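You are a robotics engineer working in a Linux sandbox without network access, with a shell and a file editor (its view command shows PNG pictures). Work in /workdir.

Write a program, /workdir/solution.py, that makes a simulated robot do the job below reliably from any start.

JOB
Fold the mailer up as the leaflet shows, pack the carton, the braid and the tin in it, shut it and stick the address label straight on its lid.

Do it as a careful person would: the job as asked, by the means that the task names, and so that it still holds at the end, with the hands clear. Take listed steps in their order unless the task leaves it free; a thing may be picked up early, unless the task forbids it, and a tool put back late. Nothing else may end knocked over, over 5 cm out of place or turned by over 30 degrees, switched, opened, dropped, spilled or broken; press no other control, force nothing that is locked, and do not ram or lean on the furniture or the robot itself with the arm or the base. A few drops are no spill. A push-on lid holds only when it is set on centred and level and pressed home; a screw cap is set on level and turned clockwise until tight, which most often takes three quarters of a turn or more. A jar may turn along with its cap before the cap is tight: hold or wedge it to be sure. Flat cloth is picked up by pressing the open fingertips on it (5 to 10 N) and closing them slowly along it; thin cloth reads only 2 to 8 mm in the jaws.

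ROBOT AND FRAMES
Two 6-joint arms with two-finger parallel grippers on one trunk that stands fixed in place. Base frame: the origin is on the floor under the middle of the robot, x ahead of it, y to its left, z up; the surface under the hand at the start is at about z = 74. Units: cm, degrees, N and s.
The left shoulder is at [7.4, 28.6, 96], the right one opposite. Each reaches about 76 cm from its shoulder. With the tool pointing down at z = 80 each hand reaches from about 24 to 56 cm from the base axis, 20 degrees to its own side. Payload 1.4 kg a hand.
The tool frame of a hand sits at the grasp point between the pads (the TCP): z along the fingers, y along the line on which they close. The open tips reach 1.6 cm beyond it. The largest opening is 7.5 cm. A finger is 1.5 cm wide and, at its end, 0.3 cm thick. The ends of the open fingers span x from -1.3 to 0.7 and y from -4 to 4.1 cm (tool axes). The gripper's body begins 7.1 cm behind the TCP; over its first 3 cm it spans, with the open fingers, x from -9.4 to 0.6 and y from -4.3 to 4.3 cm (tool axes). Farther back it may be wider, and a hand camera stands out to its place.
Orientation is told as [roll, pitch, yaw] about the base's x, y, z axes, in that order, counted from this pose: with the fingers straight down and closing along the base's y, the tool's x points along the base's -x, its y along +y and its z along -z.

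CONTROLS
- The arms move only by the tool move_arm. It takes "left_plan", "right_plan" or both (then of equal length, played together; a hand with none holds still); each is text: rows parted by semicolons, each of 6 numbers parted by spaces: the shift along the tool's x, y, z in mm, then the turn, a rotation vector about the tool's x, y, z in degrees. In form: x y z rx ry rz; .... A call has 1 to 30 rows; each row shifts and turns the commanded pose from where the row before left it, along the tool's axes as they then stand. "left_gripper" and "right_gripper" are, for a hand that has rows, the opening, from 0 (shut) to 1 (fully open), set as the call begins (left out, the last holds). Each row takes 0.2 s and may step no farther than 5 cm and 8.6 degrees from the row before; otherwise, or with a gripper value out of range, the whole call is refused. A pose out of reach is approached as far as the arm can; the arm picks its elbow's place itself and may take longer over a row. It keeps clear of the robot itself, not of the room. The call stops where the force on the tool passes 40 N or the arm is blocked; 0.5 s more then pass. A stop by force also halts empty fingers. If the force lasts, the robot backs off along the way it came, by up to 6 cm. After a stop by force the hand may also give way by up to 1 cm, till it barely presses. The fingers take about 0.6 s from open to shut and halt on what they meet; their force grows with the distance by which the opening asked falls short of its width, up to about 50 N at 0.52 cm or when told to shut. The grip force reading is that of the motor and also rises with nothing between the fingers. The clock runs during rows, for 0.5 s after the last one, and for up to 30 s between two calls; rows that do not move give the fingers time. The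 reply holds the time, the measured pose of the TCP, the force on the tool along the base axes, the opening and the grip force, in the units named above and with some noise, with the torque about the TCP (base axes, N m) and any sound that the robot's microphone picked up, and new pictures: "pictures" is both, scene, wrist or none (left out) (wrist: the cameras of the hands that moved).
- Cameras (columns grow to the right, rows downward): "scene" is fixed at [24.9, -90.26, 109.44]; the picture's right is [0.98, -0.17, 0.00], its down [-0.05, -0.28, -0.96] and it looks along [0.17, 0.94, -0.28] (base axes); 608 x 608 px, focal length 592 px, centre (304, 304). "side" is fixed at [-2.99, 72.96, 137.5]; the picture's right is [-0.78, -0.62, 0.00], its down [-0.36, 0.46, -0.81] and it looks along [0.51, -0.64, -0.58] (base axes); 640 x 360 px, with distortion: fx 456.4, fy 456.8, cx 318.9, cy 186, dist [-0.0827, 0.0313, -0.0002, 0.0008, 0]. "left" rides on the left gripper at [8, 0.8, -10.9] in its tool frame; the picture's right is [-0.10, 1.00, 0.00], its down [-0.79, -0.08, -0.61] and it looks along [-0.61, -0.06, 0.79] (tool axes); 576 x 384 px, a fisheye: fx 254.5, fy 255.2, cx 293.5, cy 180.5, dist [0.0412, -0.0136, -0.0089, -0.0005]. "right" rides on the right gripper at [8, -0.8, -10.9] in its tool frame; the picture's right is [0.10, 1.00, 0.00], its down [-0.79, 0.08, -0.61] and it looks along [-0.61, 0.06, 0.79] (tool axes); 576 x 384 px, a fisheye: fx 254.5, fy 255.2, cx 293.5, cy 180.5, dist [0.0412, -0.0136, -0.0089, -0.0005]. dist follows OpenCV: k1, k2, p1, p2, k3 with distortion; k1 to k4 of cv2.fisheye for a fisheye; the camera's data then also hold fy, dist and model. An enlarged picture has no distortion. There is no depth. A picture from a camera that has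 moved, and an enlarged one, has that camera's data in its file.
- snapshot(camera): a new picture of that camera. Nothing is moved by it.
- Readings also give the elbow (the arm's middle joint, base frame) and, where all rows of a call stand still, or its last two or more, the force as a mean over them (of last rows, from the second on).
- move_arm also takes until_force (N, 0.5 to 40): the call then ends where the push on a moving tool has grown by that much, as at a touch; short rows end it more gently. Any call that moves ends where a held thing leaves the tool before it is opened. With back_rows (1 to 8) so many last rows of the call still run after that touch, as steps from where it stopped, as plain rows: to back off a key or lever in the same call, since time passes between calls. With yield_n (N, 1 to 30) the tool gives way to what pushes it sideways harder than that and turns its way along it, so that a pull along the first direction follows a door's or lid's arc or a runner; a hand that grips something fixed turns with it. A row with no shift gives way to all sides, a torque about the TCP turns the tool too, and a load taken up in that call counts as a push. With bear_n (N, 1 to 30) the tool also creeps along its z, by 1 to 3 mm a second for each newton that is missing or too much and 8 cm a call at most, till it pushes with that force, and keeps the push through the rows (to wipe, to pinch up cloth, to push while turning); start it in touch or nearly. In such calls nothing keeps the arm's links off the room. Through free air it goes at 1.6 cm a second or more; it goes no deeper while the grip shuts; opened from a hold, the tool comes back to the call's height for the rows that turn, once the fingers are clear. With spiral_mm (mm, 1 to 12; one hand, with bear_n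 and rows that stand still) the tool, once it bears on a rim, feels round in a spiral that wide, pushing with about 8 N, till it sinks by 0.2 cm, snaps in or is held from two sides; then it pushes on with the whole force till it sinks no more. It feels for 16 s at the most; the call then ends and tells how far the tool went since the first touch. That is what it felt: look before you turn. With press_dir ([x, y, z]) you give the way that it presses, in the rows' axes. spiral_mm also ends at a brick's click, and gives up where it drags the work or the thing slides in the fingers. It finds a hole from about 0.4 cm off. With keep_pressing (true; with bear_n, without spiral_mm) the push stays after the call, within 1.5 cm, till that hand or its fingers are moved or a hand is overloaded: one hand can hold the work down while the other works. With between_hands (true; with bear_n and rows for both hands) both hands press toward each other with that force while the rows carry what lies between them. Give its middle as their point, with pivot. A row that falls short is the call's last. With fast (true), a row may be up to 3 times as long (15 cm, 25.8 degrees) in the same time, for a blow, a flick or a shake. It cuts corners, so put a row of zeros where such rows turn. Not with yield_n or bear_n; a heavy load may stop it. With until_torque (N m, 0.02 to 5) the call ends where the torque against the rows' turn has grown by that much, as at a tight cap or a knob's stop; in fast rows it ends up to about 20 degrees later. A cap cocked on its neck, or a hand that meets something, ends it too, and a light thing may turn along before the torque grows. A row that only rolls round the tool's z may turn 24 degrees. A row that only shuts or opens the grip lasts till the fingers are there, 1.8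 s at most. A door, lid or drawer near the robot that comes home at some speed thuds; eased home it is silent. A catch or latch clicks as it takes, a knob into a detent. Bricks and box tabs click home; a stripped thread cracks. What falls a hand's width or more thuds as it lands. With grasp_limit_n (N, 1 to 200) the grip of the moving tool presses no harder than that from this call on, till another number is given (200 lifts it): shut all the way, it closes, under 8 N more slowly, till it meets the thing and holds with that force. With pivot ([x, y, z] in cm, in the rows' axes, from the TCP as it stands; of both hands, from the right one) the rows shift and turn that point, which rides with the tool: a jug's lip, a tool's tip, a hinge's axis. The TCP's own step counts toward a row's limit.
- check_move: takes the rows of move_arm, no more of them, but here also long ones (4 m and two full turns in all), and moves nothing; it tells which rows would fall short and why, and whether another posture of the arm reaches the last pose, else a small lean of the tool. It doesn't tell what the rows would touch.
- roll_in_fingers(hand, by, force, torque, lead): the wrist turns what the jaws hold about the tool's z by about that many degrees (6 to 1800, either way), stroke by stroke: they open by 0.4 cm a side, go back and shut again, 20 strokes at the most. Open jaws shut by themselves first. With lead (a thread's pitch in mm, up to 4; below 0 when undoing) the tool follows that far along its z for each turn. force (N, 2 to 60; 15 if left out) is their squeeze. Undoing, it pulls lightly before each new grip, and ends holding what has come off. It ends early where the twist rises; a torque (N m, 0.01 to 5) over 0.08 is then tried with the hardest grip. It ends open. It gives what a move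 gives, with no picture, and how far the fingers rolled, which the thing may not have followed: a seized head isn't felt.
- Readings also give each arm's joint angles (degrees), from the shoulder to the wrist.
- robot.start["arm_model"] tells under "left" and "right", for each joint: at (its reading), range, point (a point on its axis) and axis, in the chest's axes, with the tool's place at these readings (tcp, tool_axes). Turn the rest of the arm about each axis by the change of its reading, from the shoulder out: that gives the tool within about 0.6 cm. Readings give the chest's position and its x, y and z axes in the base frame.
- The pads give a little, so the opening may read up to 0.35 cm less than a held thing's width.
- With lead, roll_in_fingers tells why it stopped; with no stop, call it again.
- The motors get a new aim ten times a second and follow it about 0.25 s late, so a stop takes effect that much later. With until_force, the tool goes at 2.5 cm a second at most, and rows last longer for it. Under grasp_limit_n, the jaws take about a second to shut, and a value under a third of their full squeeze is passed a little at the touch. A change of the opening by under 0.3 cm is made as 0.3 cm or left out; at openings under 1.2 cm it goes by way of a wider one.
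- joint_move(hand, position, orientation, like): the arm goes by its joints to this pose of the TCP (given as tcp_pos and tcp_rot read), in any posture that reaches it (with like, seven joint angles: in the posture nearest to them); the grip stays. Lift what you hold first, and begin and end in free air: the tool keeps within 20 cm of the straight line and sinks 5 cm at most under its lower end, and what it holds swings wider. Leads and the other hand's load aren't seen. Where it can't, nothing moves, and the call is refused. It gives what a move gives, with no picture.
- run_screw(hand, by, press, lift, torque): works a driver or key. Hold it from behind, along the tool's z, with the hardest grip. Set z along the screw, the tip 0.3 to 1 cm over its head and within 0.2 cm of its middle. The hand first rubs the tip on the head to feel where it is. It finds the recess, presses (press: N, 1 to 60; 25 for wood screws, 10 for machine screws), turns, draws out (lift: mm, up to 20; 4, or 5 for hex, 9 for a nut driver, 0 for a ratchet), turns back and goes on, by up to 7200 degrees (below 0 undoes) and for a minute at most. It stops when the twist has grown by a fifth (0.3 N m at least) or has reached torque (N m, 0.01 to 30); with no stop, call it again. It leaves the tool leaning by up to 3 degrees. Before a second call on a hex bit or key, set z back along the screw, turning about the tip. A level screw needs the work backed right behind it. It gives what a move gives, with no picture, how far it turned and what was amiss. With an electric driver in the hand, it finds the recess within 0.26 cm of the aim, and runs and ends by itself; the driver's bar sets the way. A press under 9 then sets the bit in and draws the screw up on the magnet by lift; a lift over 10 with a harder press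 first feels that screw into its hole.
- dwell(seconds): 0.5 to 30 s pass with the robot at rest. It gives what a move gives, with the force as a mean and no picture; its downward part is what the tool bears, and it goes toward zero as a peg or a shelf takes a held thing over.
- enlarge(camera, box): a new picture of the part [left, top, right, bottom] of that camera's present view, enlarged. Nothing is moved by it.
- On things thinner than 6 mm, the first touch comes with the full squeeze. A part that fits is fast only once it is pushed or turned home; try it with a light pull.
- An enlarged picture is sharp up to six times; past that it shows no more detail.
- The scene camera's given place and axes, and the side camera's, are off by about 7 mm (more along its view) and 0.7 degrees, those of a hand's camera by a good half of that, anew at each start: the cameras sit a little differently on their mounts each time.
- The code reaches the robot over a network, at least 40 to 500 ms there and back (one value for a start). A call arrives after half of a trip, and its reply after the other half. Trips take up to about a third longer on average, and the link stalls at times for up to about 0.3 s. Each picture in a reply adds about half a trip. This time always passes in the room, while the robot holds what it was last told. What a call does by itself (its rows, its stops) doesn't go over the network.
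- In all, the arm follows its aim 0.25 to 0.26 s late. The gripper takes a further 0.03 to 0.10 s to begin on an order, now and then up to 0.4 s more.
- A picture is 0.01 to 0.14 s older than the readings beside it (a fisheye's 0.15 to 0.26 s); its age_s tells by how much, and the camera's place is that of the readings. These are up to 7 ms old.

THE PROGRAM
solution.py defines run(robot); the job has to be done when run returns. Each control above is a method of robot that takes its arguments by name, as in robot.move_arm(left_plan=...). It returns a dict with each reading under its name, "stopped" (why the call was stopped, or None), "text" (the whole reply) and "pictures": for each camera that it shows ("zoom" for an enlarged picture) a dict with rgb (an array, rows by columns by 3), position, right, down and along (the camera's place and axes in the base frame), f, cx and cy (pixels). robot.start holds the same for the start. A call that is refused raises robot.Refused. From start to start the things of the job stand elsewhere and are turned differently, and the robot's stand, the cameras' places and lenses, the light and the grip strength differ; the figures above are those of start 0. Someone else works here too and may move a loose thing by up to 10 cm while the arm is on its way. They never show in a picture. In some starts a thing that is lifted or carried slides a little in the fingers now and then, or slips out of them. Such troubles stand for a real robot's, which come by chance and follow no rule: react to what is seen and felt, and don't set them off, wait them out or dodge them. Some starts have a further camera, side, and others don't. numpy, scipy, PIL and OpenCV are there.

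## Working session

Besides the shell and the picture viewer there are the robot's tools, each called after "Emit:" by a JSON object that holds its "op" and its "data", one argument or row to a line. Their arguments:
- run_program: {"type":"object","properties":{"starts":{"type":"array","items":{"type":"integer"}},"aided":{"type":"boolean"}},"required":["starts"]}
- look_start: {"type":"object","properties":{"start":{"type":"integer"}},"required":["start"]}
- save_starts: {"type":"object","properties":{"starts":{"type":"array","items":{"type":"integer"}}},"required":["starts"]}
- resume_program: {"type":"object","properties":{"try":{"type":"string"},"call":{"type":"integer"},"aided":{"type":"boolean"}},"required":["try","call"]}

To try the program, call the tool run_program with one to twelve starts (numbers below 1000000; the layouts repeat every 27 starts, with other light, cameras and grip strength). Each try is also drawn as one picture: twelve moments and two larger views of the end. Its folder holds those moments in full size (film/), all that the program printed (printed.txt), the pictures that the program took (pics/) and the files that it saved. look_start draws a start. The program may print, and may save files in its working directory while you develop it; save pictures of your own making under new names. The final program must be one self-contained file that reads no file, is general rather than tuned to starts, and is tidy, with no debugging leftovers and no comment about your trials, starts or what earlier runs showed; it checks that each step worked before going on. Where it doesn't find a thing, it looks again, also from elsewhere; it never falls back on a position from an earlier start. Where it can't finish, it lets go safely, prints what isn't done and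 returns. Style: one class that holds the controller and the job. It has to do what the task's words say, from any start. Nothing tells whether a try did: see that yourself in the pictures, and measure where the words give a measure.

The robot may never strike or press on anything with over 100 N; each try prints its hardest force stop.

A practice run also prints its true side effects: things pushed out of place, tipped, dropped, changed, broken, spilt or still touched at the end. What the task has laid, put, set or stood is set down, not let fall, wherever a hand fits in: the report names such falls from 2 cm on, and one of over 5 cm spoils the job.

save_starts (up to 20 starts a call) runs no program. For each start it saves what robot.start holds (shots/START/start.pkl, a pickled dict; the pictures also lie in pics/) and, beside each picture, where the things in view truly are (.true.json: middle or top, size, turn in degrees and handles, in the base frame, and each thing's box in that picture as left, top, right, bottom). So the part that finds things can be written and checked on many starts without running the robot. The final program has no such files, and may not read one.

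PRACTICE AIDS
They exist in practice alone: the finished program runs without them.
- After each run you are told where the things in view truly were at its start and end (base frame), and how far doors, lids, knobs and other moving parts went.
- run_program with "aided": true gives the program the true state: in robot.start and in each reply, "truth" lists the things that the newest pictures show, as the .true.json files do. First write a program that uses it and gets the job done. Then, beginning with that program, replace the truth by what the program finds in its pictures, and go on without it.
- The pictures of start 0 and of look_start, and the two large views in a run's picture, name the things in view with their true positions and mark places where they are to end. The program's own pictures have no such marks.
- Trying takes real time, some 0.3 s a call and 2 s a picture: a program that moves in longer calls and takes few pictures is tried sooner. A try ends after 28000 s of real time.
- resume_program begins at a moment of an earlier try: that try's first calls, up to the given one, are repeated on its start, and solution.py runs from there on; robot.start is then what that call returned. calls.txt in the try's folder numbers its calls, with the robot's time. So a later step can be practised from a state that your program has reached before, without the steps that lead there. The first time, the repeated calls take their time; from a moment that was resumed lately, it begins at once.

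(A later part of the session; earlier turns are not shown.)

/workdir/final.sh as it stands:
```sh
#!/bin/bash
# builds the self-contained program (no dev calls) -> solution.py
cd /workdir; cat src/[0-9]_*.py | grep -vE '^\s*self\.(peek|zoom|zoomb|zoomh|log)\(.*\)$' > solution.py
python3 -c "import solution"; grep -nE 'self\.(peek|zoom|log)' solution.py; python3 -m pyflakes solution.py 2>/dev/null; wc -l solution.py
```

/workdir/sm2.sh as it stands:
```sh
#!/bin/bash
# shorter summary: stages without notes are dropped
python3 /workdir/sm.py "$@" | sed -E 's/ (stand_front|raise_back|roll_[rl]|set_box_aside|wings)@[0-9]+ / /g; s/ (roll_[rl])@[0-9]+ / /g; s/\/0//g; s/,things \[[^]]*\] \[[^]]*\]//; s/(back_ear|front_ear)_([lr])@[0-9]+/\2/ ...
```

Emit:
{"op": "run_program", "data": {
  "starts": [635,621,623,625],
  "aided": true
}}

```text
start 635: the program ran to its end; ended at 760 s after 428 calls; force stops 0; side effects: none; picture: runs/098_start635/film.png
truly, at the start (base frame, cm): mailer middle [50.5, 2.5, 74.1], turned -32.0 degrees; carton middle [45.1, -41.5, 75.2], turned -22.0 degrees; mailer inside top [50.7, 2.8, 74.3], turned -32.0 degrees; braid middle [48.5, -34.0, 75.2], turned -29.0 degrees; tin middle [52.0, -26.5, 75.2], turned -17.0 degrees; address label middle [54.5, 37.3, 81.5], turned -85.0 degrees; order tray middle [48.5, -34.0, 74.6], turned -25.0 degrees; label feeder middle [58.5, 37.7, 77.7], turned -85.0 degrees; mailer left inner wall middle [32.9, 13.7, 74.1], turned to 0.0 degrees (shut 90.0, open 0.0); mailer left lid wing middle [50.6, 23.0, 74.1], turned to 0.0 degrees (shut 90.0, open 0.0); mailer left back ear middle [45.6, 15.9, 74.1], turned to 0.0 degrees (shut 90.0, open 0.0); mailer left wall top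 middle [36.2, 11.6, 74.1], turned to 0.0 degrees (shut 90.0, open 0.0); mailer left outer wall middle [39.5, 9.5, 74.1], turned to -0.0 degrees (shut 90.0, open 0.0)
truly, at the end (base frame, cm): mailer middle [41.7, -0.1, 74.1], turned -87.0 degrees; carton middle [42.6, 2.7, 75.1], turned 2.0 degrees; mailer inside top [42.1, -0.1, 74.3], turned -87.0 degrees; braid middle [42.5, -3.3, 75.1], turned 1.0 degrees; tin middle [42.0, 2.6, 76.7], turned -6.0 degrees; address label middle [42.0, -2.2, 81.4], turned -87.0 degrees; mailer right wall top middle [42.1, -9.1, 81.4], turned to 90.4 degrees (shut 90.0, open 0.0); mailer right front ear middle [39.2, -9.3, 77.7], turned to 89.5 degrees (shut 90.0, open 0.0); mailer right outer wall middle [42.1, -9.5, 77.8], turned to 89.6 degrees (shut 90.0, open 0.0); mailer right lid wing middle [42.3, -7.7, 78.6], turned to 102.9 degrees (shut 90.0, open 0.0); mailer right inner wall middle [42.1, -8.8, 77.9], turned to 89.0 degrees (shut 90.0, open 0.0); mailer right back ear middle [44.9, -9.0, 77.6], turned to 89.5 degrees (shut 90.0, open 0.0); mailer left wall top middle [41.3, 8.9, 81.5], turned to 89.8 degrees (shut 90.0, open 0.0); mailer lid middle [41.7, -0.1, 81.2], turned to 91.5 degrees (shut 90.0, open 0.0); mailer left outer wall middle [41.3, 9.2, 77.8], turned to 89.6 degrees (shut 90.0, open 0.0); mailer left front ear middle [38.4, 8.7, 77.7], turned to 89.5 degrees (shut 90.0, open 0.0)
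truly, parts that move: mailer left inner wall turns from 90 (shut) to 0 (open) degrees: 0 at the start, 0 to 110.4 on the way, 89.7 at the end; mailer left lid wing turns from 90 (shut) to 0 (open) degrees: 0 at the start, 0 to 172 on the way, 103.2 at the end; mailer left back ear turns from 90 (shut) to 0 (open) degrees: 0 at the start, 0 to 172 on the way, 89.5 at the end; mailer left wall top turns from 90 (shut) to 0 (open) degrees: 0 at the start, 0 to 98.6 on the way, 89.8 at the end; mailer left outer wall turns from 90 (shut) to 0 (open) degrees: -0 at the start, -0 to 90.5 on the way, 89.6 at the end; mailer left front ear turns from 90 (shut) to 0 (open) degrees: -0 at the start, -46.5 to 172 on the way, 89.5 at the end; mailer front wall turns from 90 (shut) to 0 (open) degrees: 0 at the start, -0.1 to 151.7 on the way, 89.3 at the end; mailer right front ear turns from 90 (shut) to 0 (open) degrees: -0 at the start, -46.5 to 172 on the way, 89.5 at the end

start 621: the program ran to its end; ended at 722 s after 380 calls; force stops 0; side effects: none; picture: runs/098_start621/film.png
truly, at the start (base frame, cm): mailer middle [38.9, 1.0, 74.1], turned -22.0 degrees; carton middle [37.7, -37.2, 75.2], turned -42.0 degrees; mailer inside top [39.0, 1.4, 74.3], turned -22.0 degrees; braid middle [43.5, -31.4, 75.2], turned -49.0 degrees; tin middle [49.3, -25.4, 75.2], turned -37.0 degrees; address label middle [40.3, 43.1, 81.5], turned -97.0 degrees; mailer left outer wall middle [26.8, 5.8, 74.1], turned to -0.0 degrees (shut 90.0, open 0.0); mailer left wall top middle [23.1, 7.3, 74.1], turned to -0.0 degrees (shut 90.0, open 0.0); mailer left inner wall middle [19.5, 8.7, 74.1], turned to -0.0 degrees (shut 90.0, open 0.0); mailer left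 back ear middle [31.6, 13.2, 74.1], turned to 0.0 degrees (shut 90.0, open 0.0); mailer left front ear middle [25.2, -2.8, 74.1], turned to -0.0 degrees (shut 90.0, open 0.0); mailer back wall middle [42.1, 9.2, 74.1], turned to -0.0 degrees (shut 90.0, open 0.0); mailer left lid wing middle [35.1, 21.2, 74.1], turned to 0.0 degrees (shut 90.0, open 0.0); mailer front wall middle [35.6, -7.1, 74.1], turned to 0.0 degrees (shut 90.0, open 0.0); mailer lid middle [45.3, 17.3, 74.1], turned to -0.0 degrees (shut 90.0, open 0.0); mailer right back ear middle [52.5, 4.9, 74.1], turned to 0.0 degrees (shut 90.0, open 0.0)
truly, at the end (base frame, cm): mailer middle [40.4, -0.7, 74.1], turned -86.0 degrees; carton middle [41.2, 1.8, 75.1], turned 2.0 degrees; mailer inside top [40.8, -0.7, 74.3], turned -86.0 degrees; tin middle [40.9, 1.8, 76.7], turned -22.0 degrees; address label middle [40.5, -2.6, 81.4], turned -87.0 degrees; mailer right wall top middle [41.0, -9.7, 81.4], turned to 91.3 degrees (shut 90.0, open 0.0); mailer right front ear middle [38.1, -9.9, 77.7], turned to 89.5 degrees (shut 90.0, open 0.0); mailer right lid wing middle [41.1, -8.3, 78.6], turned to 103.0 degrees (shut 90.0, open 0.0); mailer right outer wall middle [41.0, -10.0, 77.8], turned to 89.6 degrees (shut 90.0, open 0.0); mailer right inner wall middle [41.0, -9.3, 77.9], turned to 88.1 degrees (shut 90.0, open 0.0); mailer right back ear middle [43.8, -9.5, 77.6], turned to 89.5 degrees (shut 90.0, open 0.0); mailer left wall top middle [39.8, 8.3, 81.5], turned to 86.8 degrees (shut 90.0, open 0.0); mailer lid middle [40.4, -0.7, 81.2], turned to 91.5 degrees (shut 90.0, open 0.0); mailer left outer wall middle [39.7, 8.6, 77.8], turned to 89.6 degrees (shut 90.0, open 0.0); mailer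 left front ear middle [36.9, 8.1, 77.7], turned to 89.5 degrees (shut 90.0, open 0.0); mailer left inner wall middle [39.8, 7.9, 77.9], turned to 92.6 degrees (shut 90.0, open 0.0)
truly, parts that move: mailer left outer wall turns from 90 (shut) to 0 (open) degrees: -0 at the start, -0 to 90.5 on the way, 89.6 at the end; mailer left wall top turns from 90 (shut) to 0 (open) degrees: -0 at the start, -0 to 98.8 on the way, 86.8 at the end; mailer left inner wall turns from 90 (shut) to 0 (open) degrees: -0 at the start, -0 to 110.3 on the way, 92.6 at the end; mailer left back ear turns from 90 (shut) to 0 (open) degrees: 0 at the start, 0 to 172 on the way, 89.5 at the end; mailer left front ear turns from 90 (shut) to 0 (open) degrees: -0 at the start, -42 to 172 on the way, 89.5 at the end; mailer back wall turns from 90 (shut) to 0 (open) degrees: -0 at the start, -0 to 91.1 on the way, 91 at the end; mailer left lid wing turns from 90 (shut) to 0 (open) degrees: 0 at the start, 0 to 172 on the way, 103.2 at the end; mailer front wall turns from 90 (shut) to 0 (open) degrees: 0 at the start, 0 to 150.5 on the way, 89.3 at the end

start 623: the program ran to its end; ended at 688 s after 385 calls; force stops 0; side effects: none; picture: runs/098_start623/film.png
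truly, at the start (base frame, cm): mailer middle [39.3, 2.9, 74.1], turned -25.0 degrees; carton middle [33.9, -24.0, 75.2], turned -113.0 degrees; mailer inside top [39.5, 3.2, 74.3], turned -25.0 degrees; braid middle [41.3, -27.5, 75.2], turned -120.0 degrees; tin middle [48.8, -31.1, 75.2], turned -108.0 degrees; address label middle [38.7, 43.0, 81.5], turned -68.0 degrees; mailer left back ear middle [32.8, 15.5, 74.1], turned to 0.0 degrees (shut 90.0, open 0.0); mailer left outer wall middle [27.6, 8.4, 74.1], turned to -0.0 degrees (shut 90.0, open 0.0); mailer left wall top middle [24.0, 10.2, 74.1], turned to 0.0 degrees (shut 90.0, open 0.0); mailer left inner wall middle [20.4, 11.8, 74.1], turned to 0.0 degrees (shut 90.0, open 0.0); mailer back wall middle [43.1, 10.8, 74.1], turned to -0.0 degrees (shut 90.0, open 0.0); mailer left lid wing middle [36.9, 23.2, 74.1], turned to 0.0 degrees (shut 90.0, open 0.0); mailer left front ear middle [25.4, -0.1, 74.1], turned to -0.0 degrees (shut 90.0, open 0.0); mailer lid middle [46.8, 18.6, 74.1], turned to -0.0 degrees (shut 90.0, open 0.0); mailer front wall middle [35.5, -5.0, 74.1], turned to 0.0 degrees (shut 90.0, open 0.0); mailer right back ear middle [53.2, 5.9, 74.1], turned to 0.0 degrees (shut 90.0, open 0.0)
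truly, at the end (base frame, cm): mailer middle [40.1, 1.4, 74.1], turned -87.0 degrees; mailer inside top [40.5, 1.4, 74.3], turned -87.0 degrees; tin middle [40.5, 4.1, 76.7], turned -115.0 degrees; address label middle [40.2, -0.6, 81.4], turned -88.0 degrees; mailer right wall top middle [40.5, -7.6, 81.4], turned to 90.8 degrees (shut 90.0, open 0.0); mailer right lid wing middle [40.7, -6.2, 78.6], turned to 102.9 degrees (shut 90.0, open 0.0); mailer right front ear middle [37.6, -7.7, 77.7], turned to 89.5 degrees (shut 90.0, open 0.0); mailer right outer wall middle [40.5, -8.0, 77.8], turned to 89.6 degrees (shut 90.0, open 0.0); mailer right inner wall middle [40.5, -7.2, 77.9], turned to 88.7 degrees (shut 90.0, open 0.0); mailer right back ear middle [43.3, -7.5, 77.6], turned to 89.5 degrees (shut 90.0, open 0.0); mailer left wall top middle [39.7, 10.4, 81.5], turned to 87.2 degrees (shut 90.0, open 0.0); mailer lid middle [40.2, 1.4, 81.2], turned to 91.5 degrees (shut 90.0, open 0.0); mailer left outer wall middle [39.7, 10.7, 77.8], turned to 89.6 degrees (shut 90.0, open 0.0); mailer left front ear middle [36.8, 10.3, 77.7], turned to 89.5 degrees (shut 90.0, open 0.0); mailer left inner wall middle [39.7, 10.0, 77.9], turned to 92.3 degrees (shut 90.0, open 0.0); mailer left lid wing middle [40.0, 9.0, 78.6], turned to 103.2 degrees (shut 90.0, open 0.0)
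truly, parts that move: mailer left back ear turns from 90 (shut) to 0 (open) degrees: 0 at the start, 0 to 172 on the way, 89.5 at the end; mailer left outer wall turns from 90 (shut) to 0 (open) degrees: -0 at the start, -0 to 90.4 on the way, 89.6 at the end; mailer left wall top turns from 90 (shut) to 0 (open) degrees: 0 at the start, 0 to 98.9 on the way, 87.2 at the end; mailer left inner wall turns from 90 (shut) to 0 (open) degrees: 0 at the start, 0 to 109.9 on the way, 92.3 at the end; mailer back wall turns from 90 (shut) to 0 (open) degrees: -0 at the start, -0 to 91.1 on the way, 91 at the end; mailer left lid wing turns from 90 (shut) to 0 (open) degrees: 0 at the start, 0 to 172 on the way, 103.2 at the end; mailer left front ear turns from 90 (shut) to 0 (open) degrees: -0 at the start, -36.2 to 172 on the way, 89.5 at the end; mailer lid turns from 90 (shut) to 0 (open) degrees: -0 at the start, -0.8 to 91.5 on the way, 91.5 at the end

start 625: the program ran to its end; ended at 686 s after 371 calls; force stops 0; side effects: none; picture: runs/098_start625/film.png
truly, at the start (base frame, cm): mailer middle [48.9, 12.1, 74.1], turned -124.0 degrees; carton middle [45.9, -29.4, 75.2], turned -97.0 degrees; mailer inside top [49.3, 11.9, 74.3], turned -124.0 degrees; braid middle [54.0, -30.8, 75.2], turned -104.0 degrees; tin middle [62.2, -32.2, 75.2], turned -92.0 degrees; address label middle [43.3, 39.3, 81.5], turned -79.0 degrees; label feeder middle [47.3, 40.0, 77.7], turned -79.0 degrees; mailer left front ear middle [48.0, 26.3, 74.1], turned to -0.0 degrees (shut 90.0, open 0.0); mailer front wall middle [41.6, 17.0, 74.1], turned to 0.0 degrees (shut 90.0, open 0.0); order tray middle [54.0, -30.8, 74.6], turned -100.0 degrees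; mailer left wall top middle [58.3, 26.3, 74.1], turned to 0.0 degrees (shut 90.0, open 0.0); mailer left outer wall middle [56.1, 23.0, 74.1], turned to -0.0 degrees (shut 90.0, open 0.0); mailer left inner wall middle [60.5, 29.5, 74.1], turned to 0.0 degrees (shut 90.0, open 0.0); mailer right front ear middle [35.5, 7.5, 74.1], turned to -0.0 degrees (shut 90.0, open 0.0)
truly, at the end (base frame, cm): mailer middle [41.5, -0.1, 74.1], turned -89.0 degrees; carton middle [41.7, 2.7, 75.1], turned -179.0 degrees; mailer inside top [41.9, -0.1, 74.3], turned -89.0 degrees; braid middle [41.6, -3.1, 75.1], turned -178.0 degrees; tin middle [42.2, 2.8, 76.7], turned -81.0 degrees; address label middle [41.7, -2.0, 81.4], turned -89.0 degrees; mailer right wall top middle [41.6, -9.1, 81.4], turned to 90.9 degrees (shut 90.0, open 0.0); mailer right front ear middle [38.7, -9.2, 77.7], turned to 89.5 degrees (shut 90.0, open 0.0); mailer right outer wall middle [41.6, -9.4, 77.8], turned to 89.6 degrees (shut 90.0, open 0.0); mailer right lid wing middle [41.9, -7.7, 78.6], turned to 102.9 degrees (shut 90.0, open 0.0); mailer right inner wall middle [41.6, -8.7, 77.9], turned to 88.5 degrees (shut 90.0, open 0.0); mailer right back ear middle [44.4, -9.1, 77.6], turned to 89.5 degrees (shut 90.0, open 0.0); mailer left wall top middle [41.3, 8.9, 81.5], turned to 86.4 degrees (shut 90.0, open 0.0); mailer lid middle [41.5, -0.1, 81.2], turned to 91.5 degrees (shut 90.0, open 0.0); mailer left outer wall middle [41.3, 9.3, 77.8], turned to 89.6 degrees (shut 90.0, open 0.0); mailer left front ear middle [38.4, 8.9, 77.7], turned to 89.5 degrees (shut 90.0, open 0.0)
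truly, parts that move: mailer left front ear turns from 90 (shut) to 0 (open) degrees: -0 at the start, -40 to 172 on the way, 89.5 at the end; mailer front wall turns from 90 (shut) to 0 (open) degrees: 0 at the start, 0 to 150 on the way, 89.3 at the end; mailer left wall top turns from 90 (shut) to 0 (open) degrees: 0 at the start, 0 to 98.8 on the way, 86.4 at the end; mailer left outer wall turns from 90 (shut) to 0 (open) degrees: -0 at the start, -0 to 90.4 on the way, 89.6 at the end; mailer left inner wall turns from 90 (shut) to 0 (open) degrees: 0 at the start, 0 to 110.5 on the way, 93 at the end; mailer right front ear turns from 90 (shut) to 0 (open) degrees: -0 at the start, -40 to 172 on the way, 89.5 at the end; mailer right inner wall turns from 90 (shut) to 0 (open) degrees: 0 at the start, 0 to 110.2 on the way, 88.5 at the end; mailer right outer wall turns from 90 (shut) to 0 (open) degrees: -0 at the start, -0 to 90.5 on the way, 89.6 at the end
```

```bash
cd /workdir; ./sm2.sh 4
```

```text
# 098_start621 edge 23 square_up@11:(39 5 -90 0.03) r:91/92 l:90/92 stand_front@79:150,90 l:pinch 0.6,88/96 r:pinch 0.57,100/95 raise_back@130:32,68,86,86 lock_r@162:98,70,click change_hands@187:(38.5 -2.5 -90 0),AGREE0.82 roll_l@196:TILT3 lock_l@206:99,70,click pack@238:c9,c6,c4,IN(-3.0 1.1 -2 0.9),b8,b9,b9(0.1),IN(3.2 0.3 1 0.7),t9,t9,t6,IN(-3.0 1.0 0.9) fold_tuck@318:tuck105/108,tuck105/108 shut_lid@326:lid87/60 stick_label@341:L10,L10,plan(0.7 8 45 -1),held(0.0 0.9 1.00),stuck(0.1 0.97) END 380 real 1389
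  off [-0.   0.  -0.2]
# 098_start623 edge 18 square_up@11:(39 9.5 -90 0) r:88/91 l:89/92 stand_front@73:149,89 l:pinch 0.62,99/94 r:pinch 0.6,90/94 raise_back@124:32,69,86,87 lock_r@156:99,70,click change_hands@182:(38.5 -1.5 -90 0),AGREE0.85 roll_l@191:TILT3 lock_l@201:99,73,69,70,click pack@242:c8,c9,c9,IN(-2.9 0.5 1 0.9),b8,b9,b8,IN(2.9 0.0 -1 0.7),t8,t9,t6,IN(-3.2 0.6 0.9) fold_tuck@322:tuck102/108,tuck103/108 shut_lid@330:lid87/60 stick_label@346:L10,L10,plan(-0.3 8 45 -1),held(-0.0 0.1 0.98),stuck(-1.0 0.93) END 385 real 1348
  off [-0.1 -0.   0. ]
# 098_start625 edge 28 square_up@11:(39 4 -90 0) r:90/91 l:89/91 stand_front@72:150,90 l:pinch 0.63,79/95 r:pinch 0.6,97/94 raise_back@123:32,68,85,86 lock_r@155:99,71,click change_hands@179:(38.5 0 -82.5 0) lock_l@198:99,70,click pack@228:c9,c8,c7,IN(-3.2 0.4 0 0.9),b8,b9(-0.3),b8(-0.2),IN(2.6 0.5 1 0.7),t9,t9(-0.1),t6(-0.1),IN(-3.5 1.0 0.9) fold_tuck@308:tuck102/108,tuck102/108 shut_lid@316:lid87/60 stick_label@333:L10,L10,plan(-0.5 0 45 -1),held(-0.0 0.4 0.96),stuck(0.6 1.00) END 371 real 1317
  off [-0.   0.1  0.3]
# 098_start635 edge 33 square_up@11:(39 1 -90 0) r:90/91 l:89/92 stand_front@86:152,91 l:pinch 0.59,90/96 r:pinch 0.56,98/95 raise_back@139:31,67,84,84 lock_r@171:98,70,63,70,click change_hands@224:(38.5 0 -90 0),AGREE0.83 roll_l@233:TILT3 lock_l@243:99,82,68,72,click pack@284:c9,c8,c6,IN(-3.3 1.0 -0 0.9),b9,b9,b9,IN(2.9 1.0 1 0.8),t8,t8,t9,t5,IN(-3.3 0.5 0.9) fold_tuck@366:tuck102/108,tuck102/108 shut_lid@374:lid91/60 stick_label@390:L10,L10,plan(-0.5 0 45 -1),held(-0.4 -0.4 1.00),stuck(0.1 1.00) END 428 real 1574
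  off [ 0.   0.  -0.1]
```

```bash
cd /workdir; export OMP_NUM_THREADS=1 OPENBLAS_NUM_THREADS=1; rm -rf src_098; cp -r src src_098; cat devh.py | head -80; ./final.sh; cp solution.py final_099.py
```

```text
# ======== dev harness
import pickle, glob, time, traceback
np.set_printoptions(precision=2, suppress=True, linewidth=200)
class Spy:
    def __init__(s, robot): s.r = robot; s.calls = 0; s.start = robot.start; s.Refused = robot.Refused; s.f = open('log.txt', 'w'); s.truth = {}
    def log(s, *a): print(*a, file=s.f, flush=True)
    def __getattr__(s, k):
        def call(**kw):
            r = getattr(s.r, k)(**kw); s.calls += 1; s.last = r
            if k in ('snapshot', 'enlarge', 'dwell') and (r.get('heard') or 'click' in r.get('text', '')): s.log('   HEARD in', k, s.calls, r.get('heard'), r.get('text')[:200])
            if k in ('snapshot', 'enlarge') and r.get('truth'):
                T = {t['name']: t for t in r['truth']}; s.truth.update(T)
                s.log('   T', s.calls, ' '.join(''.join(w[0] for w in k[7:].replace('wing', 'Wing').split()) + '=%.1f' % t['now'] for k, t in sorted(T.items()) if abs(t.get('now', 0)) > .5), [T['mailer'][k] for k in ('centre', 'yaw', 'tilt')] if 'mailer' in T else '')
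            return r
        return call
class Dev(MailerJob):
    def log(self, *a): self.robot.log(*a)
    def drive(self, ways, *a, **k):
        try: super().drive(ways, *a, **k)
        finally:
            for h in ways:
                p, R, _ = self.to_mailer(self.where(h)); pa, Ra, _ = self.to_mailer(ways[h][-1]); r = self.reply
                self.log(self.robot.calls, h[0], 't', r['t'], 'aim', pa + 1.6 * Ra[:, 2], 'err', p - pa, 'rot', np.round(spin_of(R @ Ra.T), 1), 'F', np.round(np.array(r[h + '_force']) @ frame_of(self.place)[1]), 'g', r[h + '_finger_gap'], r[h + '_grasp_force'], (r['stopped'] or '')[:60], r.get('heard', ''),
                         *[l[:400] + str(r[h + '_joint angles']) for l in r['text'].split('\n') if 'short' in l])
    def calibrate(self, s):
        e, p, m = super().calibrate(s); self.log('== cal', len(s[-1]['views']), round(m, 2), e['left'], e['right'], p); return e, p, m
    def view(self, hand):
        v = super().view(hand); self.keep(v); return v
    def keep(self, v):
        self.robot.kept = self.robot.__dict__.get('kept', []) + [dict({k: x for k, x in v.items() if k not in ('light', 'brown', 'rgb')}, rgb=self.robot.last['pictures'][v['hand']]['rgb'], place=self.place.copy(), angles=dict(self.angles), truth=self.robot.last.get('truth'), call=self.robot.calls)]
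    def locate(self, views, creases=(), *a, **k):
        sh = super().locate(views, creases, *a, **k); self.log('== loc 0', self.place, {n: round(float(self.angles[n])) for n in creases}); return sh
    def press(self, hand, at, f, *a):
        c = self.robot.calls; up = super().press(hand, at, f, *a); self.log('== press', hand[0], f, 'up %.2f felt %.0f in %d' % (up[0], self.reply[hand + '_force'][2], self.robot.calls - c)); return up
    def free_place(self, o, *a):
        g = super().free_place(o, *a); self.log('== goal', g, self.crowding(g[None], o)); return g
    def zoom(self, pt=(0, 0, 5), half=16, cam='scene'):
        c = self.scene; o, B = frame_of(self.place); q = np.array([c['right'], c['down'], c['along']]) @ (o + B @ pt - c['position'])
        x, y = q[:2] / q[2] * c['f'] + [c['cx'], c['cy']]; w = half * c['f'] / q[2]; x = np.clip(x, w, 608 - w); y = np.clip(y, w, 608 - w)
        self.robot.enlarge(camera=cam, box=[int(x - w), int(y - w), int(x + w), int(y + w)])
    def peek(self, hand='left'): self.robot.snapshot(camera=hand)
def stages(robot, names):
    t0 = time.time(); spy = Spy(robot); k0 = 0
    if robot.start['t'] > .5:
        files = sorted(glob.glob('/workdir/runs/*/ck_*.pkl'))[::-1]
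        key = '_%.1f_%.0f.pkl' % (robot.start['t'], 0)
        cand = [(abs(float(f.split('_')[-2]) - robot.start['t']), i, f) for i, f in enumerate(files)]
        for _, _, f in sorted(cand):
            d = pickle.load(open(f, 'rb'))
            if np.allclose(d['pos'], robot.start['left_tcp_pos'] + robot.start['right_tcp_pos'], atol=.3): break
        job = Dev.__new__(Dev); job.__dict__.update(MailerJob(spy).__dict__ if 'arm_model' in robot.start else {'carrying': None}); job.__dict__.update(d['state']); job.robot, job.reply = spy, robot.start; spy.calls, k0 = d['calls'], d['k']
    else:
        job = Dev(spy); job.scene = {k: v for k, v in robot.start['pictures']['scene'].items() if k != 'rgb'}
    try:
        for k, name in enumerate(names):
            if k < k0: continue
            spy.log('==', name, 'from call', spy.calls, 'real %.0f' % (time.time() - t0))
            exec(name if '(' in name else 'job.' + name + '()', dict(globals(), job=job))
            job.reply = spy.dwell(seconds=.5)
            state = {k: v for k, v in job.__dict__.items() if k not in ('robot', 'reply')}
            pickle.dump(dict(pos=job.reply['left_tcp_pos'] + job.reply['right_tcp_pos'], state=state, calls=spy.calls, k=k + 1), open('ck_%d_%.1f_0.pkl' % (k, job.reply['t']), 'wb'))
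    except Exception as e:
        spy.log('ERR', repr(e), *[f'{f.name}:{f.lineno}' for f in traceback.extract_tb(e.__traceback__)[2:]]); job.zoom(half=22)
    spy.log('== end at call', spy.calls, 'real %.0f' % (time.time() - t0)); pickle.dump(spy.__dict__.get('kept', []), open('kept.pkl', 'wb'))
def zoomh(job, hand, pt, half=4):
    v = job.corrected(job.raw_view(hand)); o, B = frame_of(job.place); P = o + B @ np.array(pt, float)
    x, y = project(v, P[None])[0]; w = half * v['f'] / np.linalg.norm(P - v['position']); x = np.clip(x, w, 576 - w); y = np.clip(y, w, 384 - w)
    job.robot.enlarge(camera=hand, box=[int(x - w), int(y - w), int(x + w), int(y + w)])
Dev.zoomh = zoomh
1875 solution.py
```

Emit:
{"op": "run_program", "data": {
  "starts": [1001,1002,1003,1004,1005,1006]
}}

```text
start 1001: the program ran to its end; ended at 677 s after 362 calls; force stops 0; side effects: none; picture: runs/099_start1001/film.png
truly, at the start (base frame, cm): mailer middle [39.3, 2.9, 74.1], turned -25.0 degrees; carton middle [33.9, -24.0, 75.2], turned -113.0 degrees; mailer inside top [39.5, 3.2, 74.3], turned -25.0 degrees; braid middle [41.3, -27.5, 75.2], turned -120.0 degrees; tin middle [48.8, -31.1, 75.2], turned -108.0 degrees; address label middle [38.7, 43.0, 81.5], turned -68.0 degrees; mailer left outer wall middle [27.6, 8.4, 74.1], turned to -0.0 degrees (shut 90.0, open 0.0); mailer left back ear middle [32.8, 15.5, 74.1], turned to 0.0 degrees (shut 90.0, open 0.0); mailer left wall top middle [24.0, 10.2, 74.1], turned to 0.0 degrees (shut 90.0, open 0.0); mailer back wall middle [43.1, 10.8, 74.1], turned to -0.0 degrees (shut 90.0, open 0.0); mailer left inner wall middle [20.4, 11.8, 74.1], turned to 0.0 degrees (shut 90.0, open 0.0); mailer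 left front ear middle [25.4, -0.1, 74.1], turned to -0.0 degrees (shut 90.0, open 0.0); mailer left lid wing middle [36.9, 23.2, 74.1], turned to 0.0 degrees (shut 90.0, open 0.0); mailer front wall middle [35.5, -5.0, 74.1], turned to 0.0 degrees (shut 90.0, open 0.0); mailer lid middle [46.8, 18.6, 74.1], turned to -0.0 degrees (shut 90.0, open 0.0); mailer right back ear middle [53.2, 5.9, 74.1], turned to 0.0 degrees (shut 90.0, open 0.0)
truly, at the end (base frame, cm): mailer middle [40.2, 0.8, 74.1], turned -93.0 degrees; mailer inside top [40.6, 0.8, 74.3], turned -93.0 degrees; braid middle [40.6, -2.4, 75.1], turned 177.0 degrees; tin middle [40.7, 3.6, 76.7], turned -120.0 degrees; address label middle [40.4, -0.9, 81.4], turned -93.0 degrees; mailer right wall top middle [39.7, -8.2, 81.5], turned to 89.9 degrees (shut 90.0, open 0.0); mailer right front ear middle [36.8, -8.0, 77.7], turned to 89.5 degrees (shut 90.0, open 0.0); mailer right lid wing middle [40.0, -6.8, 78.6], turned to 102.9 degrees (shut 90.0, open 0.0); mailer right outer wall middle [39.7, -8.5, 77.8], turned to 89.6 degrees (shut 90.0, open 0.0); mailer right inner wall middle [39.7, -7.8, 77.9], turned to 89.5 degrees (shut 90.0, open 0.0); mailer right back ear middle [42.5, -8.3, 77.6], turned to 89.5 degrees (shut 90.0, open 0.0); mailer left wall top middle [40.6, 9.8, 81.5], turned to 87.3 degrees (shut 90.0, open 0.0); mailer lid middle [40.2, 0.8, 81.2], turned to 91.5 degrees (shut 90.0, open 0.0); mailer left outer wall middle [40.7, 10.2, 77.8], turned to 89.6 degrees (shut 90.0, open 0.0); mailer left front ear middle [37.7, 10.0, 77.7], turned to 89.5 degrees (shut 90.0, open 0.0); mailer left inner wall middle [40.6, 9.4, 77.9], turned to 92.1 degrees (shut 90.0, open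 0.0)
truly, parts that move: mailer left outer wall turns from 90 (shut) to 0 (open) degrees: -0 at the start, -0 to 90.5 on the way, 89.6 at the end; mailer left back ear turns from 90 (shut) to 0 (open) degrees: 0 at the start, 0 to 172 on the way, 89.5 at the end; mailer left wall top turns from 90 (shut) to 0 (open) degrees: 0 at the start, 0 to 98.6 on the way, 87.3 at the end; mailer back wall turns from 90 (shut) to 0 (open) degrees: -0 at the start, -0 to 91.1 on the way, 91 at the end; mailer left inner wall turns from 90 (shut) to 0 (open) degrees: 0 at the start, 0 to 110.3 on the way, 92.1 at the end; mailer left front ear turns from 90 (shut) to 0 (open) degrees: -0 at the start, -32.2 to 172 on the way, 89.5 at the end; mailer left lid wing turns from 90 (shut) to 0 (open) degrees: 0 at the start, 0 to 172 on the way, 103.2 at the end; mailer front wall turns from 90 (shut) to 0 (open) degrees: 0 at the start, 0 to 148.2 on the way, 89.3 at the end
The mailer is folded, packed, shut and labelled.

start 1002: the program ran to its end; ended at 703 s after 379 calls; force stops 0; side effects: none; picture: runs/099_start1002/film.png
truly, at the start (base frame, cm): mailer middle [37.0, 0.9, 74.1], turned -111.0 degrees; carton middle [28.5, -33.3, 75.2], turned -82.0 degrees; mailer inside top [37.4, 0.8, 74.3], turned -111.0 degrees; braid middle [36.7, -32.6, 75.2], turned -89.0 degrees; tin middle [45.0, -31.8, 75.2], turned -77.0 degrees; address label middle [35.5, 46.3, 81.5], turned -120.0 degrees; mailer front wall middle [28.8, 4.1, 74.1], turned to 0.0 degrees (shut 90.0, open 0.0); mailer right front ear middle [24.9, -6.5, 74.1], turned to -0.0 degrees (shut 90.0, open 0.0); mailer left front ear middle [32.9, 14.6, 74.1], turned to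 -0.0 degrees (shut 90.0, open 0.0); mailer right inner wall middle [29.5, -18.6, 74.1], turned to 0.0 degrees (shut 90.0, open 0.0); mailer right wall top middle [30.9, -14.9, 74.1], turned to 0.0 degrees (shut 90.0, open 0.0); mailer right outer wall middle [32.3, -11.2, 74.1], turned to -0.0 degrees (shut 90.0, open 0.0); mailer left outer wall middle [41.6, 13.1, 74.1], turned to -0.0 degrees (shut 90.0, open 0.0); mailer right back ear middle [41.0, -12.7, 74.1], turned to 0.0 degrees (shut 90.0, open 0.0); mailer back wall middle [45.2, -2.2, 74.1], turned to -0.0 degrees (shut 90.0, open 0.0); mailer left wall top middle [43.0, 16.8, 74.1], turned to 0.0 degrees (shut 90.0, open 0.0)
truly, at the end (base frame, cm): mailer middle [41.9, -1.9, 74.1], turned -103.0 degrees; carton middle [43.0, 0.7, 75.1], turned -12.0 degrees; mailer inside top [42.3, -2.0, 74.3], turned -103.0 degrees; braid middle [41.9, -5.1, 75.1], turned -13.0 degrees; tin middle [43.1, 0.5, 76.7], turned -79.0 degrees; address label middle [41.4, -3.6, 81.4], turned -103.0 degrees; mailer right wall top middle [39.9, -10.7, 81.5], turned to 86.7 degrees (shut 90.0, open 0.0); mailer right front ear middle [37.1, -10.0, 77.7], turned to 89.7 degrees (shut 90.0, open 0.0); mailer right lid wing middle [40.4, -9.4, 78.6], turned to 102.9 degrees (shut 90.0, open 0.0); mailer right outer wall middle [39.8, -11.0, 77.8], turned to 89.6 degrees (shut 90.0, open 0.0); mailer right inner wall middle [40.0, -10.3, 77.9], turned to 92.7 degrees (shut 90.0, open 0.0); mailer right back ear middle [42.6, -11.3, 77.6], turned to 89.5 degrees (shut 90.0, open 0.0); mailer left wall top middle [43.9, 6.9, 81.5], turned to 86.9 degrees (shut 90.0, open 0.0); mailer lid middle [41.9, -1.9, 81.2], turned to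 91.5 degrees (shut 90.0, open 0.0); mailer left outer wall middle [44.0, 7.2, 77.8], turned to 89.6 degrees (shut 90.0, open 0.0); mailer left front ear middle [41.1, 7.5, 77.7], turned to 89.8 degrees (shut 90.0, open 0.0)
truly, parts that move: mailer front wall turns from 90 (shut) to 0 (open) degrees: 0 at the start, 0 to 147.6 on the way, 89.3 at the end; mailer right front ear turns from 90 (shut) to 0 (open) degrees: -0 at the start, -29.2 to 172 on the way, 89.7 at the end; mailer left front ear turns from 90 (shut) to 0 (open) degrees: -0 at the start, -29.2 to 172 on the way, 89.8 at the end; mailer right inner wall turns from 90 (shut) to 0 (open) degrees: 0 at the start, 0 to 110.7 on the way, 92.7 at the end; mailer right wall top turns from 90 (shut) to 0 (open) degrees: 0 at the start, 0 to 98.7 on the way, 86.7 at the end; mailer right outer wall turns from 90 (shut) to 0 (open) degrees: -0 at the start, -0 to 90.5 on the way, 89.6 at the end; mailer left outer wall turns from 90 (shut) to 0 (open) degrees: -0 at the start, -0 to 90.4 on the way, 89.6 at the end; mailer right back ear turns from 90 (shut) to 0 (open) degrees: 0 at the start, 0 to 172 on the way, 89.5 at the end
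The mailer is folded, packed, shut and labelled.

start 1003: the program ran to its end; ended at 301 s after 147 calls; force stops 1, the hardest at 63 N; side effects: none; picture: runs/099_start1003/film.png
truly, at the start (base frame, cm): mailer middle [48.9, 12.2, 74.1], turned -124.0 degrees; carton middle [45.9, -29.4, 75.2], turned -97.0 degrees; mailer inside top [49.3, 11.9, 74.3], turned -124.0 degrees; braid middle [54.0, -30.8, 75.2], turned -104.0 degrees; tin middle [62.2, -32.2, 75.2], turned -92.0 degrees; address label middle [43.3, 39.3, 81.5], turned -79.0 degrees; label feeder middle [47.3, 40.0, 77.7], turned -79.0 degrees; order tray middle [54.0, -30.8, 74.6], turned -100.0 degrees; mailer left front ear middle [48.0, 26.3, 74.1], turned to -0.0 degrees (shut 90.0, open 0.0); mailer front wall middle [41.6, 17.0, 74.1], turned to 0.0 degrees (shut 90.0, open 0.0)
truly, at the end (base frame, cm): mailer middle [39.7, 3.8, 77.0], turned -88.0 degrees; carton middle [45.9, -29.4, 75.2], turned -97.0 degrees; mailer inside top [40.1, 3.8, 76.9], turned -88.0 degrees; braid middle [54.0, -30.8, 75.2], turned -104.0 degrees; tin middle [62.2, -32.2, 75.2], turned -92.0 degrees; address label middle [43.3, 39.3, 81.5], turned -79.0 degrees; mailer left front ear middle [38.8, 12.6, 81.6], turned to 94.9 degrees (shut 90.0, open 0.0); mailer front wall middle [37.2, 3.7, 82.9], turned to 87.8 degrees (shut 90.0, open 0.0); mailer right front ear middle [39.4, -5.0, 81.6], turned to 95.4 degrees (shut 90.0, open 0.0); mailer left outer wall middle [39.3, 16.8, 77.0], turned to 0.2 degrees (shut 90.0, open 0.0); mailer left back ear middle [47.2, 13.1, 76.5], turned to 88.6 degrees (shut 90.0, open 0.0); mailer left wall top middle [39.1, 20.8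, 77.0], turned to -0.0 degrees (shut 90.0, open 0.0); mailer right outer wall middle [40.1, -9.2, 77.0], turned to 0.1 degrees (shut 90.0, open 0.0); mailer right wall top middle [40.2, -13.2, 77.0], turned to 0.0 degrees (shut 90.0, open 0.0); mailer right inner wall middle [40.4, -17.0, 77.0], turned to -0.1 degrees (shut 90.0, open 0.0); mailer left inner wall middle [39.0, 24.7, 77.0], turned to -0.0 degrees (shut 90.0, open 0.0)
truly, parts that move: mailer left front ear turns from 90 (shut) to 0 (open) degrees: -0 at the start, -39.3 to 172 on the way, 94.9 at the end; mailer front wall turns from 90 (shut) to 0 (open) degrees: 0 at the start, 0 to 149.8 on the way, 87.8 at the end; mailer right front ear turns from 90 (shut) to 0 (open) degrees: -0 at the start, -39.3 to 172 on the way, 95.4 at the end; mailer right inner wall turns from 90 (shut) to 0 (open) degrees: 0 at the start, -0.1 to 0 on the way, -0.1 at the end; mailer right wall top turns from 90 (shut) to 0 (open) degrees: 0 at the start, 0 to 0.3 on the way, 0 at the end; mailer right outer wall turns from 90 (shut) to 0 (open) degrees: -0 at the start, -0 to 0.1 on the way, 0.1 at the end; mailer left outer wall turns from 90 (shut) to 0 (open) degrees: -0 at the start, -0 to 1.8 on the way, 0.2 at the end; mailer right back ear turns from 90 (shut) to 0 (open) degrees: 0 at the start, 0 to 172 on the way, 89.3 at the end
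Stopped because a move was cut short: stopped in row 2 (left hand): the force on the tool passed its limit at 63 N (the readings are from after the stop); the commanded pose is now the measured one. Not done: fold the mailer; pack the carton, the braid and the tin; shut the lid; stick the label on.

start 1004: the program ran to its end; ended at 247 s after 131 calls; force stops 1, the hardest at 49 N; side effects: none; picture: runs/099_start1004/film.png
truly, at the start (base frame, cm): mailer middle [40.5, 5.3, 74.1], turned -93.0 degrees; carton middle [47.9, -28.7, 75.2], turned 177.0 degrees; mailer inside top [40.9, 5.3, 74.3], turned -93.0 degrees; braid middle [47.0, -36.9, 75.2], turned 170.0 degrees; tin middle [46.2, -45.1, 75.2], turned -178.0 degrees; address label middle [42.0, 38.3, 81.5], turned -115.0 degrees; mailer front wall middle [31.7, 5.7, 74.1], turned to -0.0 degrees (shut 90.0, open 0.0); mailer left front ear middle [32.4, 17.0, 74.1], turned to -0.0 degrees (shut 90.0, open 0.0); mailer left outer wall middle [41.1, 18.3, 74.1], turned to -0.0 degrees (shut 90.0, open 0.0); mailer left wall top middle [41.3, 22.3, 74.1], turned to 0.0 degrees (shut 90.0, open 0.0); mailer right front ear middle [31.3, -5.5, 74.1], turned to -0.0 degrees (shut 90.0, open 0.0); mailer back wall middle [49.3, 4.9, 74.1], turned to -0.0 degrees (shut 90.0, open 0.0); mailer left inner wall middle [41.5, 26.2, 74.1], turned to 0.0 degrees (shut 90.0, open 0.0); mailer left back ear middle [49.6, 16.2, 74.1], turned to 0.0 degrees (shut 90.0, open 0.0); mailer right outer wall middle [39.9, -7.7, 74.1], turned to -0.0 degrees (shut 90.0, open 0.0); mailer right wall top middle [39.7, -11.6, 74.1], turned to 0.0 degrees (shut 90.0, open 0.0)
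truly, at the end (base frame, cm): mailer middle [40.0, 2.5, 76.8], turned -88.0 degrees; carton middle [47.9, -28.7, 75.2], turned 177.0 degrees; mailer inside top [40.5, 2.5, 76.7], turned -88.0 degrees; braid middle [47.0, -36.9, 75.2], turned 170.0 degrees; tin middle [46.2, -45.1, 75.2], turned -178.0 degrees; address label middle [42.0, 38.3, 81.5], turned -115.0 degrees; mailer left front ear middle [38.9, 11.2, 81.4], turned to 94.7 degrees (shut 90.0, open 0.0); mailer front wall middle [37.2, 2.4, 82.5], turned to 86.9 degrees (shut 90.0, open 0.0); mailer right front ear middle [39.4, -6.3, 81.4], turned to 95.6 degrees (shut 90.0, open 0.0); mailer left outer wall middle [39.6, 15.5, 76.8], turned to 0.6 degrees (shut 90.0, open 0.0); mailer left back ear middle [47.7, 11.7, 76.5], turned to 89.8 degrees (shut 90.0, open 0.0); mailer left wall top middle [39.5, 19.4, 76.8], turned to 0.1 degrees (shut 90.0, open 0.0); mailer right outer wall middle [40.4, -10.5, 76.8], turned to 0.0 degrees (shut 90.0, open 0.0); mailer right wall top middle [40.6, -14.5, 76.8], turned to 0.0 degrees (shut 90.0, open 0.0); mailer left inner wall middle [39.4, 23.3, 76.9], turned to 0.1 degrees (shut 90.0, open 0.0); mailer right inner wall middle [40.7, -18.4, 76.8], turned to 0.1 degrees (shut 90.0, open 0.0)
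truly, parts that move: mailer front wall turns from 90 (shut) to 0 (open) degrees: -0 at the start, -0 to 147.6 on the way, 86.9 at the end; mailer left front ear turns from 90 (shut) to 0 (open) degrees: -0 at the start, -29.6 to 172 on the way, 94.7 at the end; mailer left outer wall turns from 90 (shut) to 0 (open) degrees: -0 at the start, -0 to 3.1 on the way, 0.6 at the end; mailer left wall top turns from 90 (shut) to 0 (open) degrees: 0 at the start, 0 to 0.1 on the way, 0.1 at the end; mailer right front ear turns from 90 (shut) to 0 (open) degrees: -0 at the start, -29.6 to 172 on the way, 95.6 at the end; mailer back wall turns from 90 (shut) to 0 (open) degrees: -0 at the start, -0 to 78.1 on the way, 71 at the end; mailer left inner wall turns from 90 (shut) to 0 (open) degrees: 0 at the start, 0 to 0.1 on the way, 0.1 at the end; mailer left back ear turns from 90 (shut) to 0 (open) degrees: 0 at the start, 0 to 172 on the way, 89.8 at the end
Stopped because a move was cut short: stopped in row 3 (left hand): the force on the tool passed its limit at 49 N (the readings are from after the stop); the commanded pose is now the measured one. Not done: fold the mailer; pack the carton, the braid and the tin; shut the lid; stick the label on.

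start 1005: the program ran to its end; ended at 560 s after 262 calls; force stops 0; side effects: parcel braid was dropped, not set down; braid was let fall 8 cm into its place; picture: runs/099_start1005/film.png
truly, at the start (base frame, cm): mailer middle [37.8, 10.0, 74.1], turned -97.0 degrees; carton middle [36.6, -29.6, 75.2], turned -86.0 degrees; mailer inside top [38.2, 9.9, 74.3], turned -97.0 degrees; braid middle [44.8, -29.5, 75.2], turned -93.0 degrees; tin middle [53.1, -29.4, 75.2], turned -81.0 degrees; address label middle [45.1, 37.5, 81.5], turned -62.0 degrees; mailer front wall middle [29.1, 11.1, 74.1], turned to -0.0 degrees (shut 90.0, open 0.0); mailer left front ear middle [30.6, 22.2, 74.1], turned to -0.0 degrees (shut 90.0, open 0.0); mailer right front ear middle [27.8, -0.1, 74.1], turned to -0.0 degrees (shut 90.0, open 0.0); mailer left outer wall middle [39.4, 22.9, 74.1], turned to -0.0 degrees (shut 90.0, open 0.0); mailer right outer wall middle [36.2, -2.9, 74.1], turned to -0.0 degrees (shut 90.0, open 0.0); mailer back wall middle [46.6, 8.9, 74.1], turned to -0.0 degrees (shut 90.0, open 0.0); mailer left wall top middle [39.9, 26.8, 74.1], turned to 0.0 degrees (shut 90.0, open 0.0); mailer right wall top middle [35.7, -6.9, 74.1], turned to 0.0 degrees (shut 90.0, open 0.0); mailer left back ear middle [47.8, 20.1, 74.1], turned to 0.0 degrees (shut 90.0, open 0.0); mailer right back ear middle [45.0, -2.3, 74.1], turned to 0.0 degrees (shut 90.0, open 0.0)
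truly, at the end (base frame, cm): mailer middle [43.7, 4.1, 79.3], turned -126.0 degrees; carton middle [50.7, 3.5, 75.1], turned 144.0 degrees; mailer inside top [43.9, 4.0, 78.9], turned -126.0 degrees; braid middle [34.7, -16.1, 74.8], turned -39.0 degrees; tin middle [53.1, -29.4, 75.2], turned -81.0 degrees; address label middle [45.1, 37.5, 81.5], turned -62.0 degrees; mailer right front ear middle [41.3, -5.2, 82.2], turned to 89.5 degrees (shut 90.0, open 0.0); mailer right outer wall middle [41.2, -5.6, 79.3], turned to 89.6 degrees (shut 90.0, open 0.0); mailer right inner wall middle [41.7, -5.1, 79.3], turned to 88.6 degrees (shut 90.0, open 0.0); mailer right wall top middle [44.4, -7.5, 79.4], turned to 90.9 degrees (shut 90.0, open 0.0); mailer right lid wing middle [47.3, -11.9, 74.2], turned to -0.3 degrees (shut 90.0, open 0.0); label feeder middle [48.6, 39.4, 77.7], turned -62.0 degrees; mailer front wall middle [46.6, 2.0, 84.5], turned to 89.4 degrees (shut 90.0, open 0.0); order tray middle [44.8, -29.5, 74.6], turned -89.0 degrees; mailer left front ear middle [51.8, 9.4, 82.2], turned to 89.5 degrees (shut 90.0, open 0.0); mailer back wall middle [46.7, 2.0, 74.2], turned to 89.6 degrees (shut 90.0, open 0.0)
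truly, parts that move: mailer front wall turns from 90 (shut) to 0 (open) degrees: -0 at the start, -0 to 153 on the way, 89.4 at the end; mailer left front ear turns from 90 (shut) to 0 (open) degrees: -0 at the start, -51.2 to 172 on the way, 89.5 at the end; mailer right front ear turns from 90 (shut) to 0 (open) degrees: -0 at the start, -51.2 to 172 on the way, 89.5 at the end; mailer left outer wall turns from 90 (shut) to 0 (open) degrees: -0 at the start, -0 to 90.4 on the way, 89.6 at the end; mailer right outer wall turns from 90 (shut) to 0 (open) degrees: -0 at the start, -0 to 90.4 on the way, 89.6 at the end; mailer back wall turns from 90 (shut) to 0 (open) degrees: -0 at the start, -0 to 89.6 on the way, 89.6 at the end; mailer left wall top turns from 90 (shut) to 0 (open) degrees: 0 at the start, 0 to 99.1 on the way, 86.3 at the end; mailer right wall top turns from 90 (shut) to 0 (open) degrees: 0 at the start, 0 to 98.5 on the way, 90.9 at the end
Stopped because the braid could not be packed. Not done: pack the carton, the braid and the tin; shut the lid; stick the label on.

start 1006: the program ran to its end; ended at 717 s after 353 calls; force stops 0; side effects: none; picture: runs/099_start1006/film.png
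truly, at the start (base frame, cm): mailer middle [33.7, 1.6, 74.1], turned -82.0 degrees; carton middle [42.6, -32.0, 75.2], turned 92.0 degrees; mailer inside top [34.1, 1.6, 74.3], turned -82.0 degrees; braid middle [34.4, -31.8, 75.2], turned 85.0 degrees; tin middle [26.1, -31.6, 75.2], turned 97.0 degrees; address label middle [36.9, 37.2, 81.5], turned -68.0 degrees; mailer left outer wall middle [32.0, 14.5, 74.1], turned to -0.0 degrees (shut 90.0, open 0.0); mailer left front ear middle [23.7, 11.6, 74.1], turned to -0.0 degrees (shut 90.0, open 0.0); mailer left back ear middle [40.8, 13.9, 74.1], turned to 0.0 degrees (shut 90.0, open 0.0); mailer left wall top middle [31.5, 18.4, 74.1], turned to 0.0 degrees (shut 90.0, open 0.0); mailer front wall middle [25.0, 0.4, 74.1], turned to -0.0 degrees (shut 90.0, open 0.0); mailer back wall middle [42.5, 2.7, 74.1], turned to -0.0 degrees (shut 90.0, open 0.0); mailer left inner wall middle [31.0, 22.3, 74.1], turned to 0.0 degrees (shut 90.0, open 0.0); order tray middle [34.4, -31.8, 74.6], turned 89.0 degrees; mailer right inner wall middle [36.5, -19.1, 74.1], turned to 0.0 degrees (shut 90.0, open 0.0); mailer left lid wing middle [49.5, 14.6, 74.1], turned to 0.0 degrees (shut 90.0, open 0.0)
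truly, at the end (base frame, cm): mailer middle [40.4, -4.3, 74.1], turned -90.0 degrees; carton middle [40.9, -1.6, 75.1], turned 179.0 degrees; braid middle [40.9, -7.3, 75.1], turned 180.0 degrees; tin middle [40.6, -1.5, 76.7], turned 27.0 degrees; address label middle [40.6, -6.2, 81.4], turned -91.0 degrees; mailer right wall top middle [40.4, -13.3, 81.5], turned to 87.4 degrees (shut 90.0, open 0.0); mailer right lid wing middle [40.7, -11.9, 78.6], turned to 102.9 degrees (shut 90.0, open 0.0); mailer right front ear middle [37.5, -13.3, 77.7], turned to 89.5 degrees (shut 90.0, open 0.0); mailer right outer wall middle [40.4, -13.6, 77.8], turned to 89.6 degrees (shut 90.0, open 0.0); mailer right back ear middle [43.2, -13.3, 77.6], turned to 89.5 degrees (shut 90.0, open 0.0); mailer left wall top middle [40.5, 4.8, 81.5], turned to 86.7 degrees (shut 90.0, open 0.0); mailer lid middle [40.5, -4.3, 81.2], turned to 91.5 degrees (shut 90.0, open 0.0); mailer left outer wall middle [40.5, 5.1, 77.8], turned to 89.6 degrees (shut 90.0, open 0.0); mailer left front ear middle [37.6, 4.8, 77.7], turned to 89.5 degrees (shut 90.0, open 0.0); mailer left inner wall middle [40.5, 4.4, 77.9], turned to 92.7 degrees (shut 90.0, open 0.0); mailer left lid wing middle [40.7, 3.3, 78.6], turned to 103.2 degrees (shut 90.0, open 0.0)
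truly, parts that move: mailer left outer wall turns from 90 (shut) to 0 (open) degrees: -0 at the start, -0 to 90.4 on the way, 89.6 at the end; mailer left front ear turns from 90 (shut) to 0 (open) degrees: -0 at the start, -42.3 to 172 on the way, 89.5 at the end; mailer left back ear turns from 90 (shut) to 0 (open) degrees: 0 at the start, 0 to 172 on the way, 89.5 at the end; mailer left wall top turns from 90 (shut) to 0 (open) degrees: 0 at the start, 0 to 98.9 on the way, 86.7 at the end; mailer front wall turns from 90 (shut) to 0 (open) degrees: -0 at the start, -0 to 150.6 on the way, 89.3 at the end; mailer back wall turns from 90 (shut) to 0 (open) degrees: -0 at the start, -0 to 91.1 on the way, 91 at the end; mailer left inner wall turns from 90 (shut) to 0 (open) degrees: 0 at the start, 0 to 110.6 on the way, 92.7 at the end; mailer right inner wall turns from 90 (shut) to 0 (open) degrees: 0 at the start, 0 to 110 on the way, 92 at the end
The mailer is folded, packed, shut and labelled.
```

```bash
cd /workdir; for d in runs/099_*; do echo $d; cat $d/printed.txt; done
```

```text
runs/099_start1001
The mailer is folded, packed, shut and labelled.
runs/099_start1002
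The mailer is folded, packed, shut and labelled.
runs/099_start1003
Stopped because a move was cut short: stopped in row 2 (left hand): the force on the tool passed its limit at 63 N (the readings are from after the stop); the commanded pose is now the measured one. Not done: fold the mailer; pack the carton, the braid and the tin; shut the lid; stick the label on.
runs/099_start1004
Stopped because a move was cut short: stopped in row 3 (left hand): the force on the tool passed its limit at 49 N (the readings are from after the stop); the commanded pose is now the measured one. Not done: fold the mailer; pack the carton, the braid and the tin; shut the lid; stick the label on.
runs/099_start1005
Stopped because the braid could not be packed. Not done: pack the carton, the braid and the tin; shut the lid; stick the label on.
runs/099_start1006
The mailer is folded, packed, shut and labelled.
```

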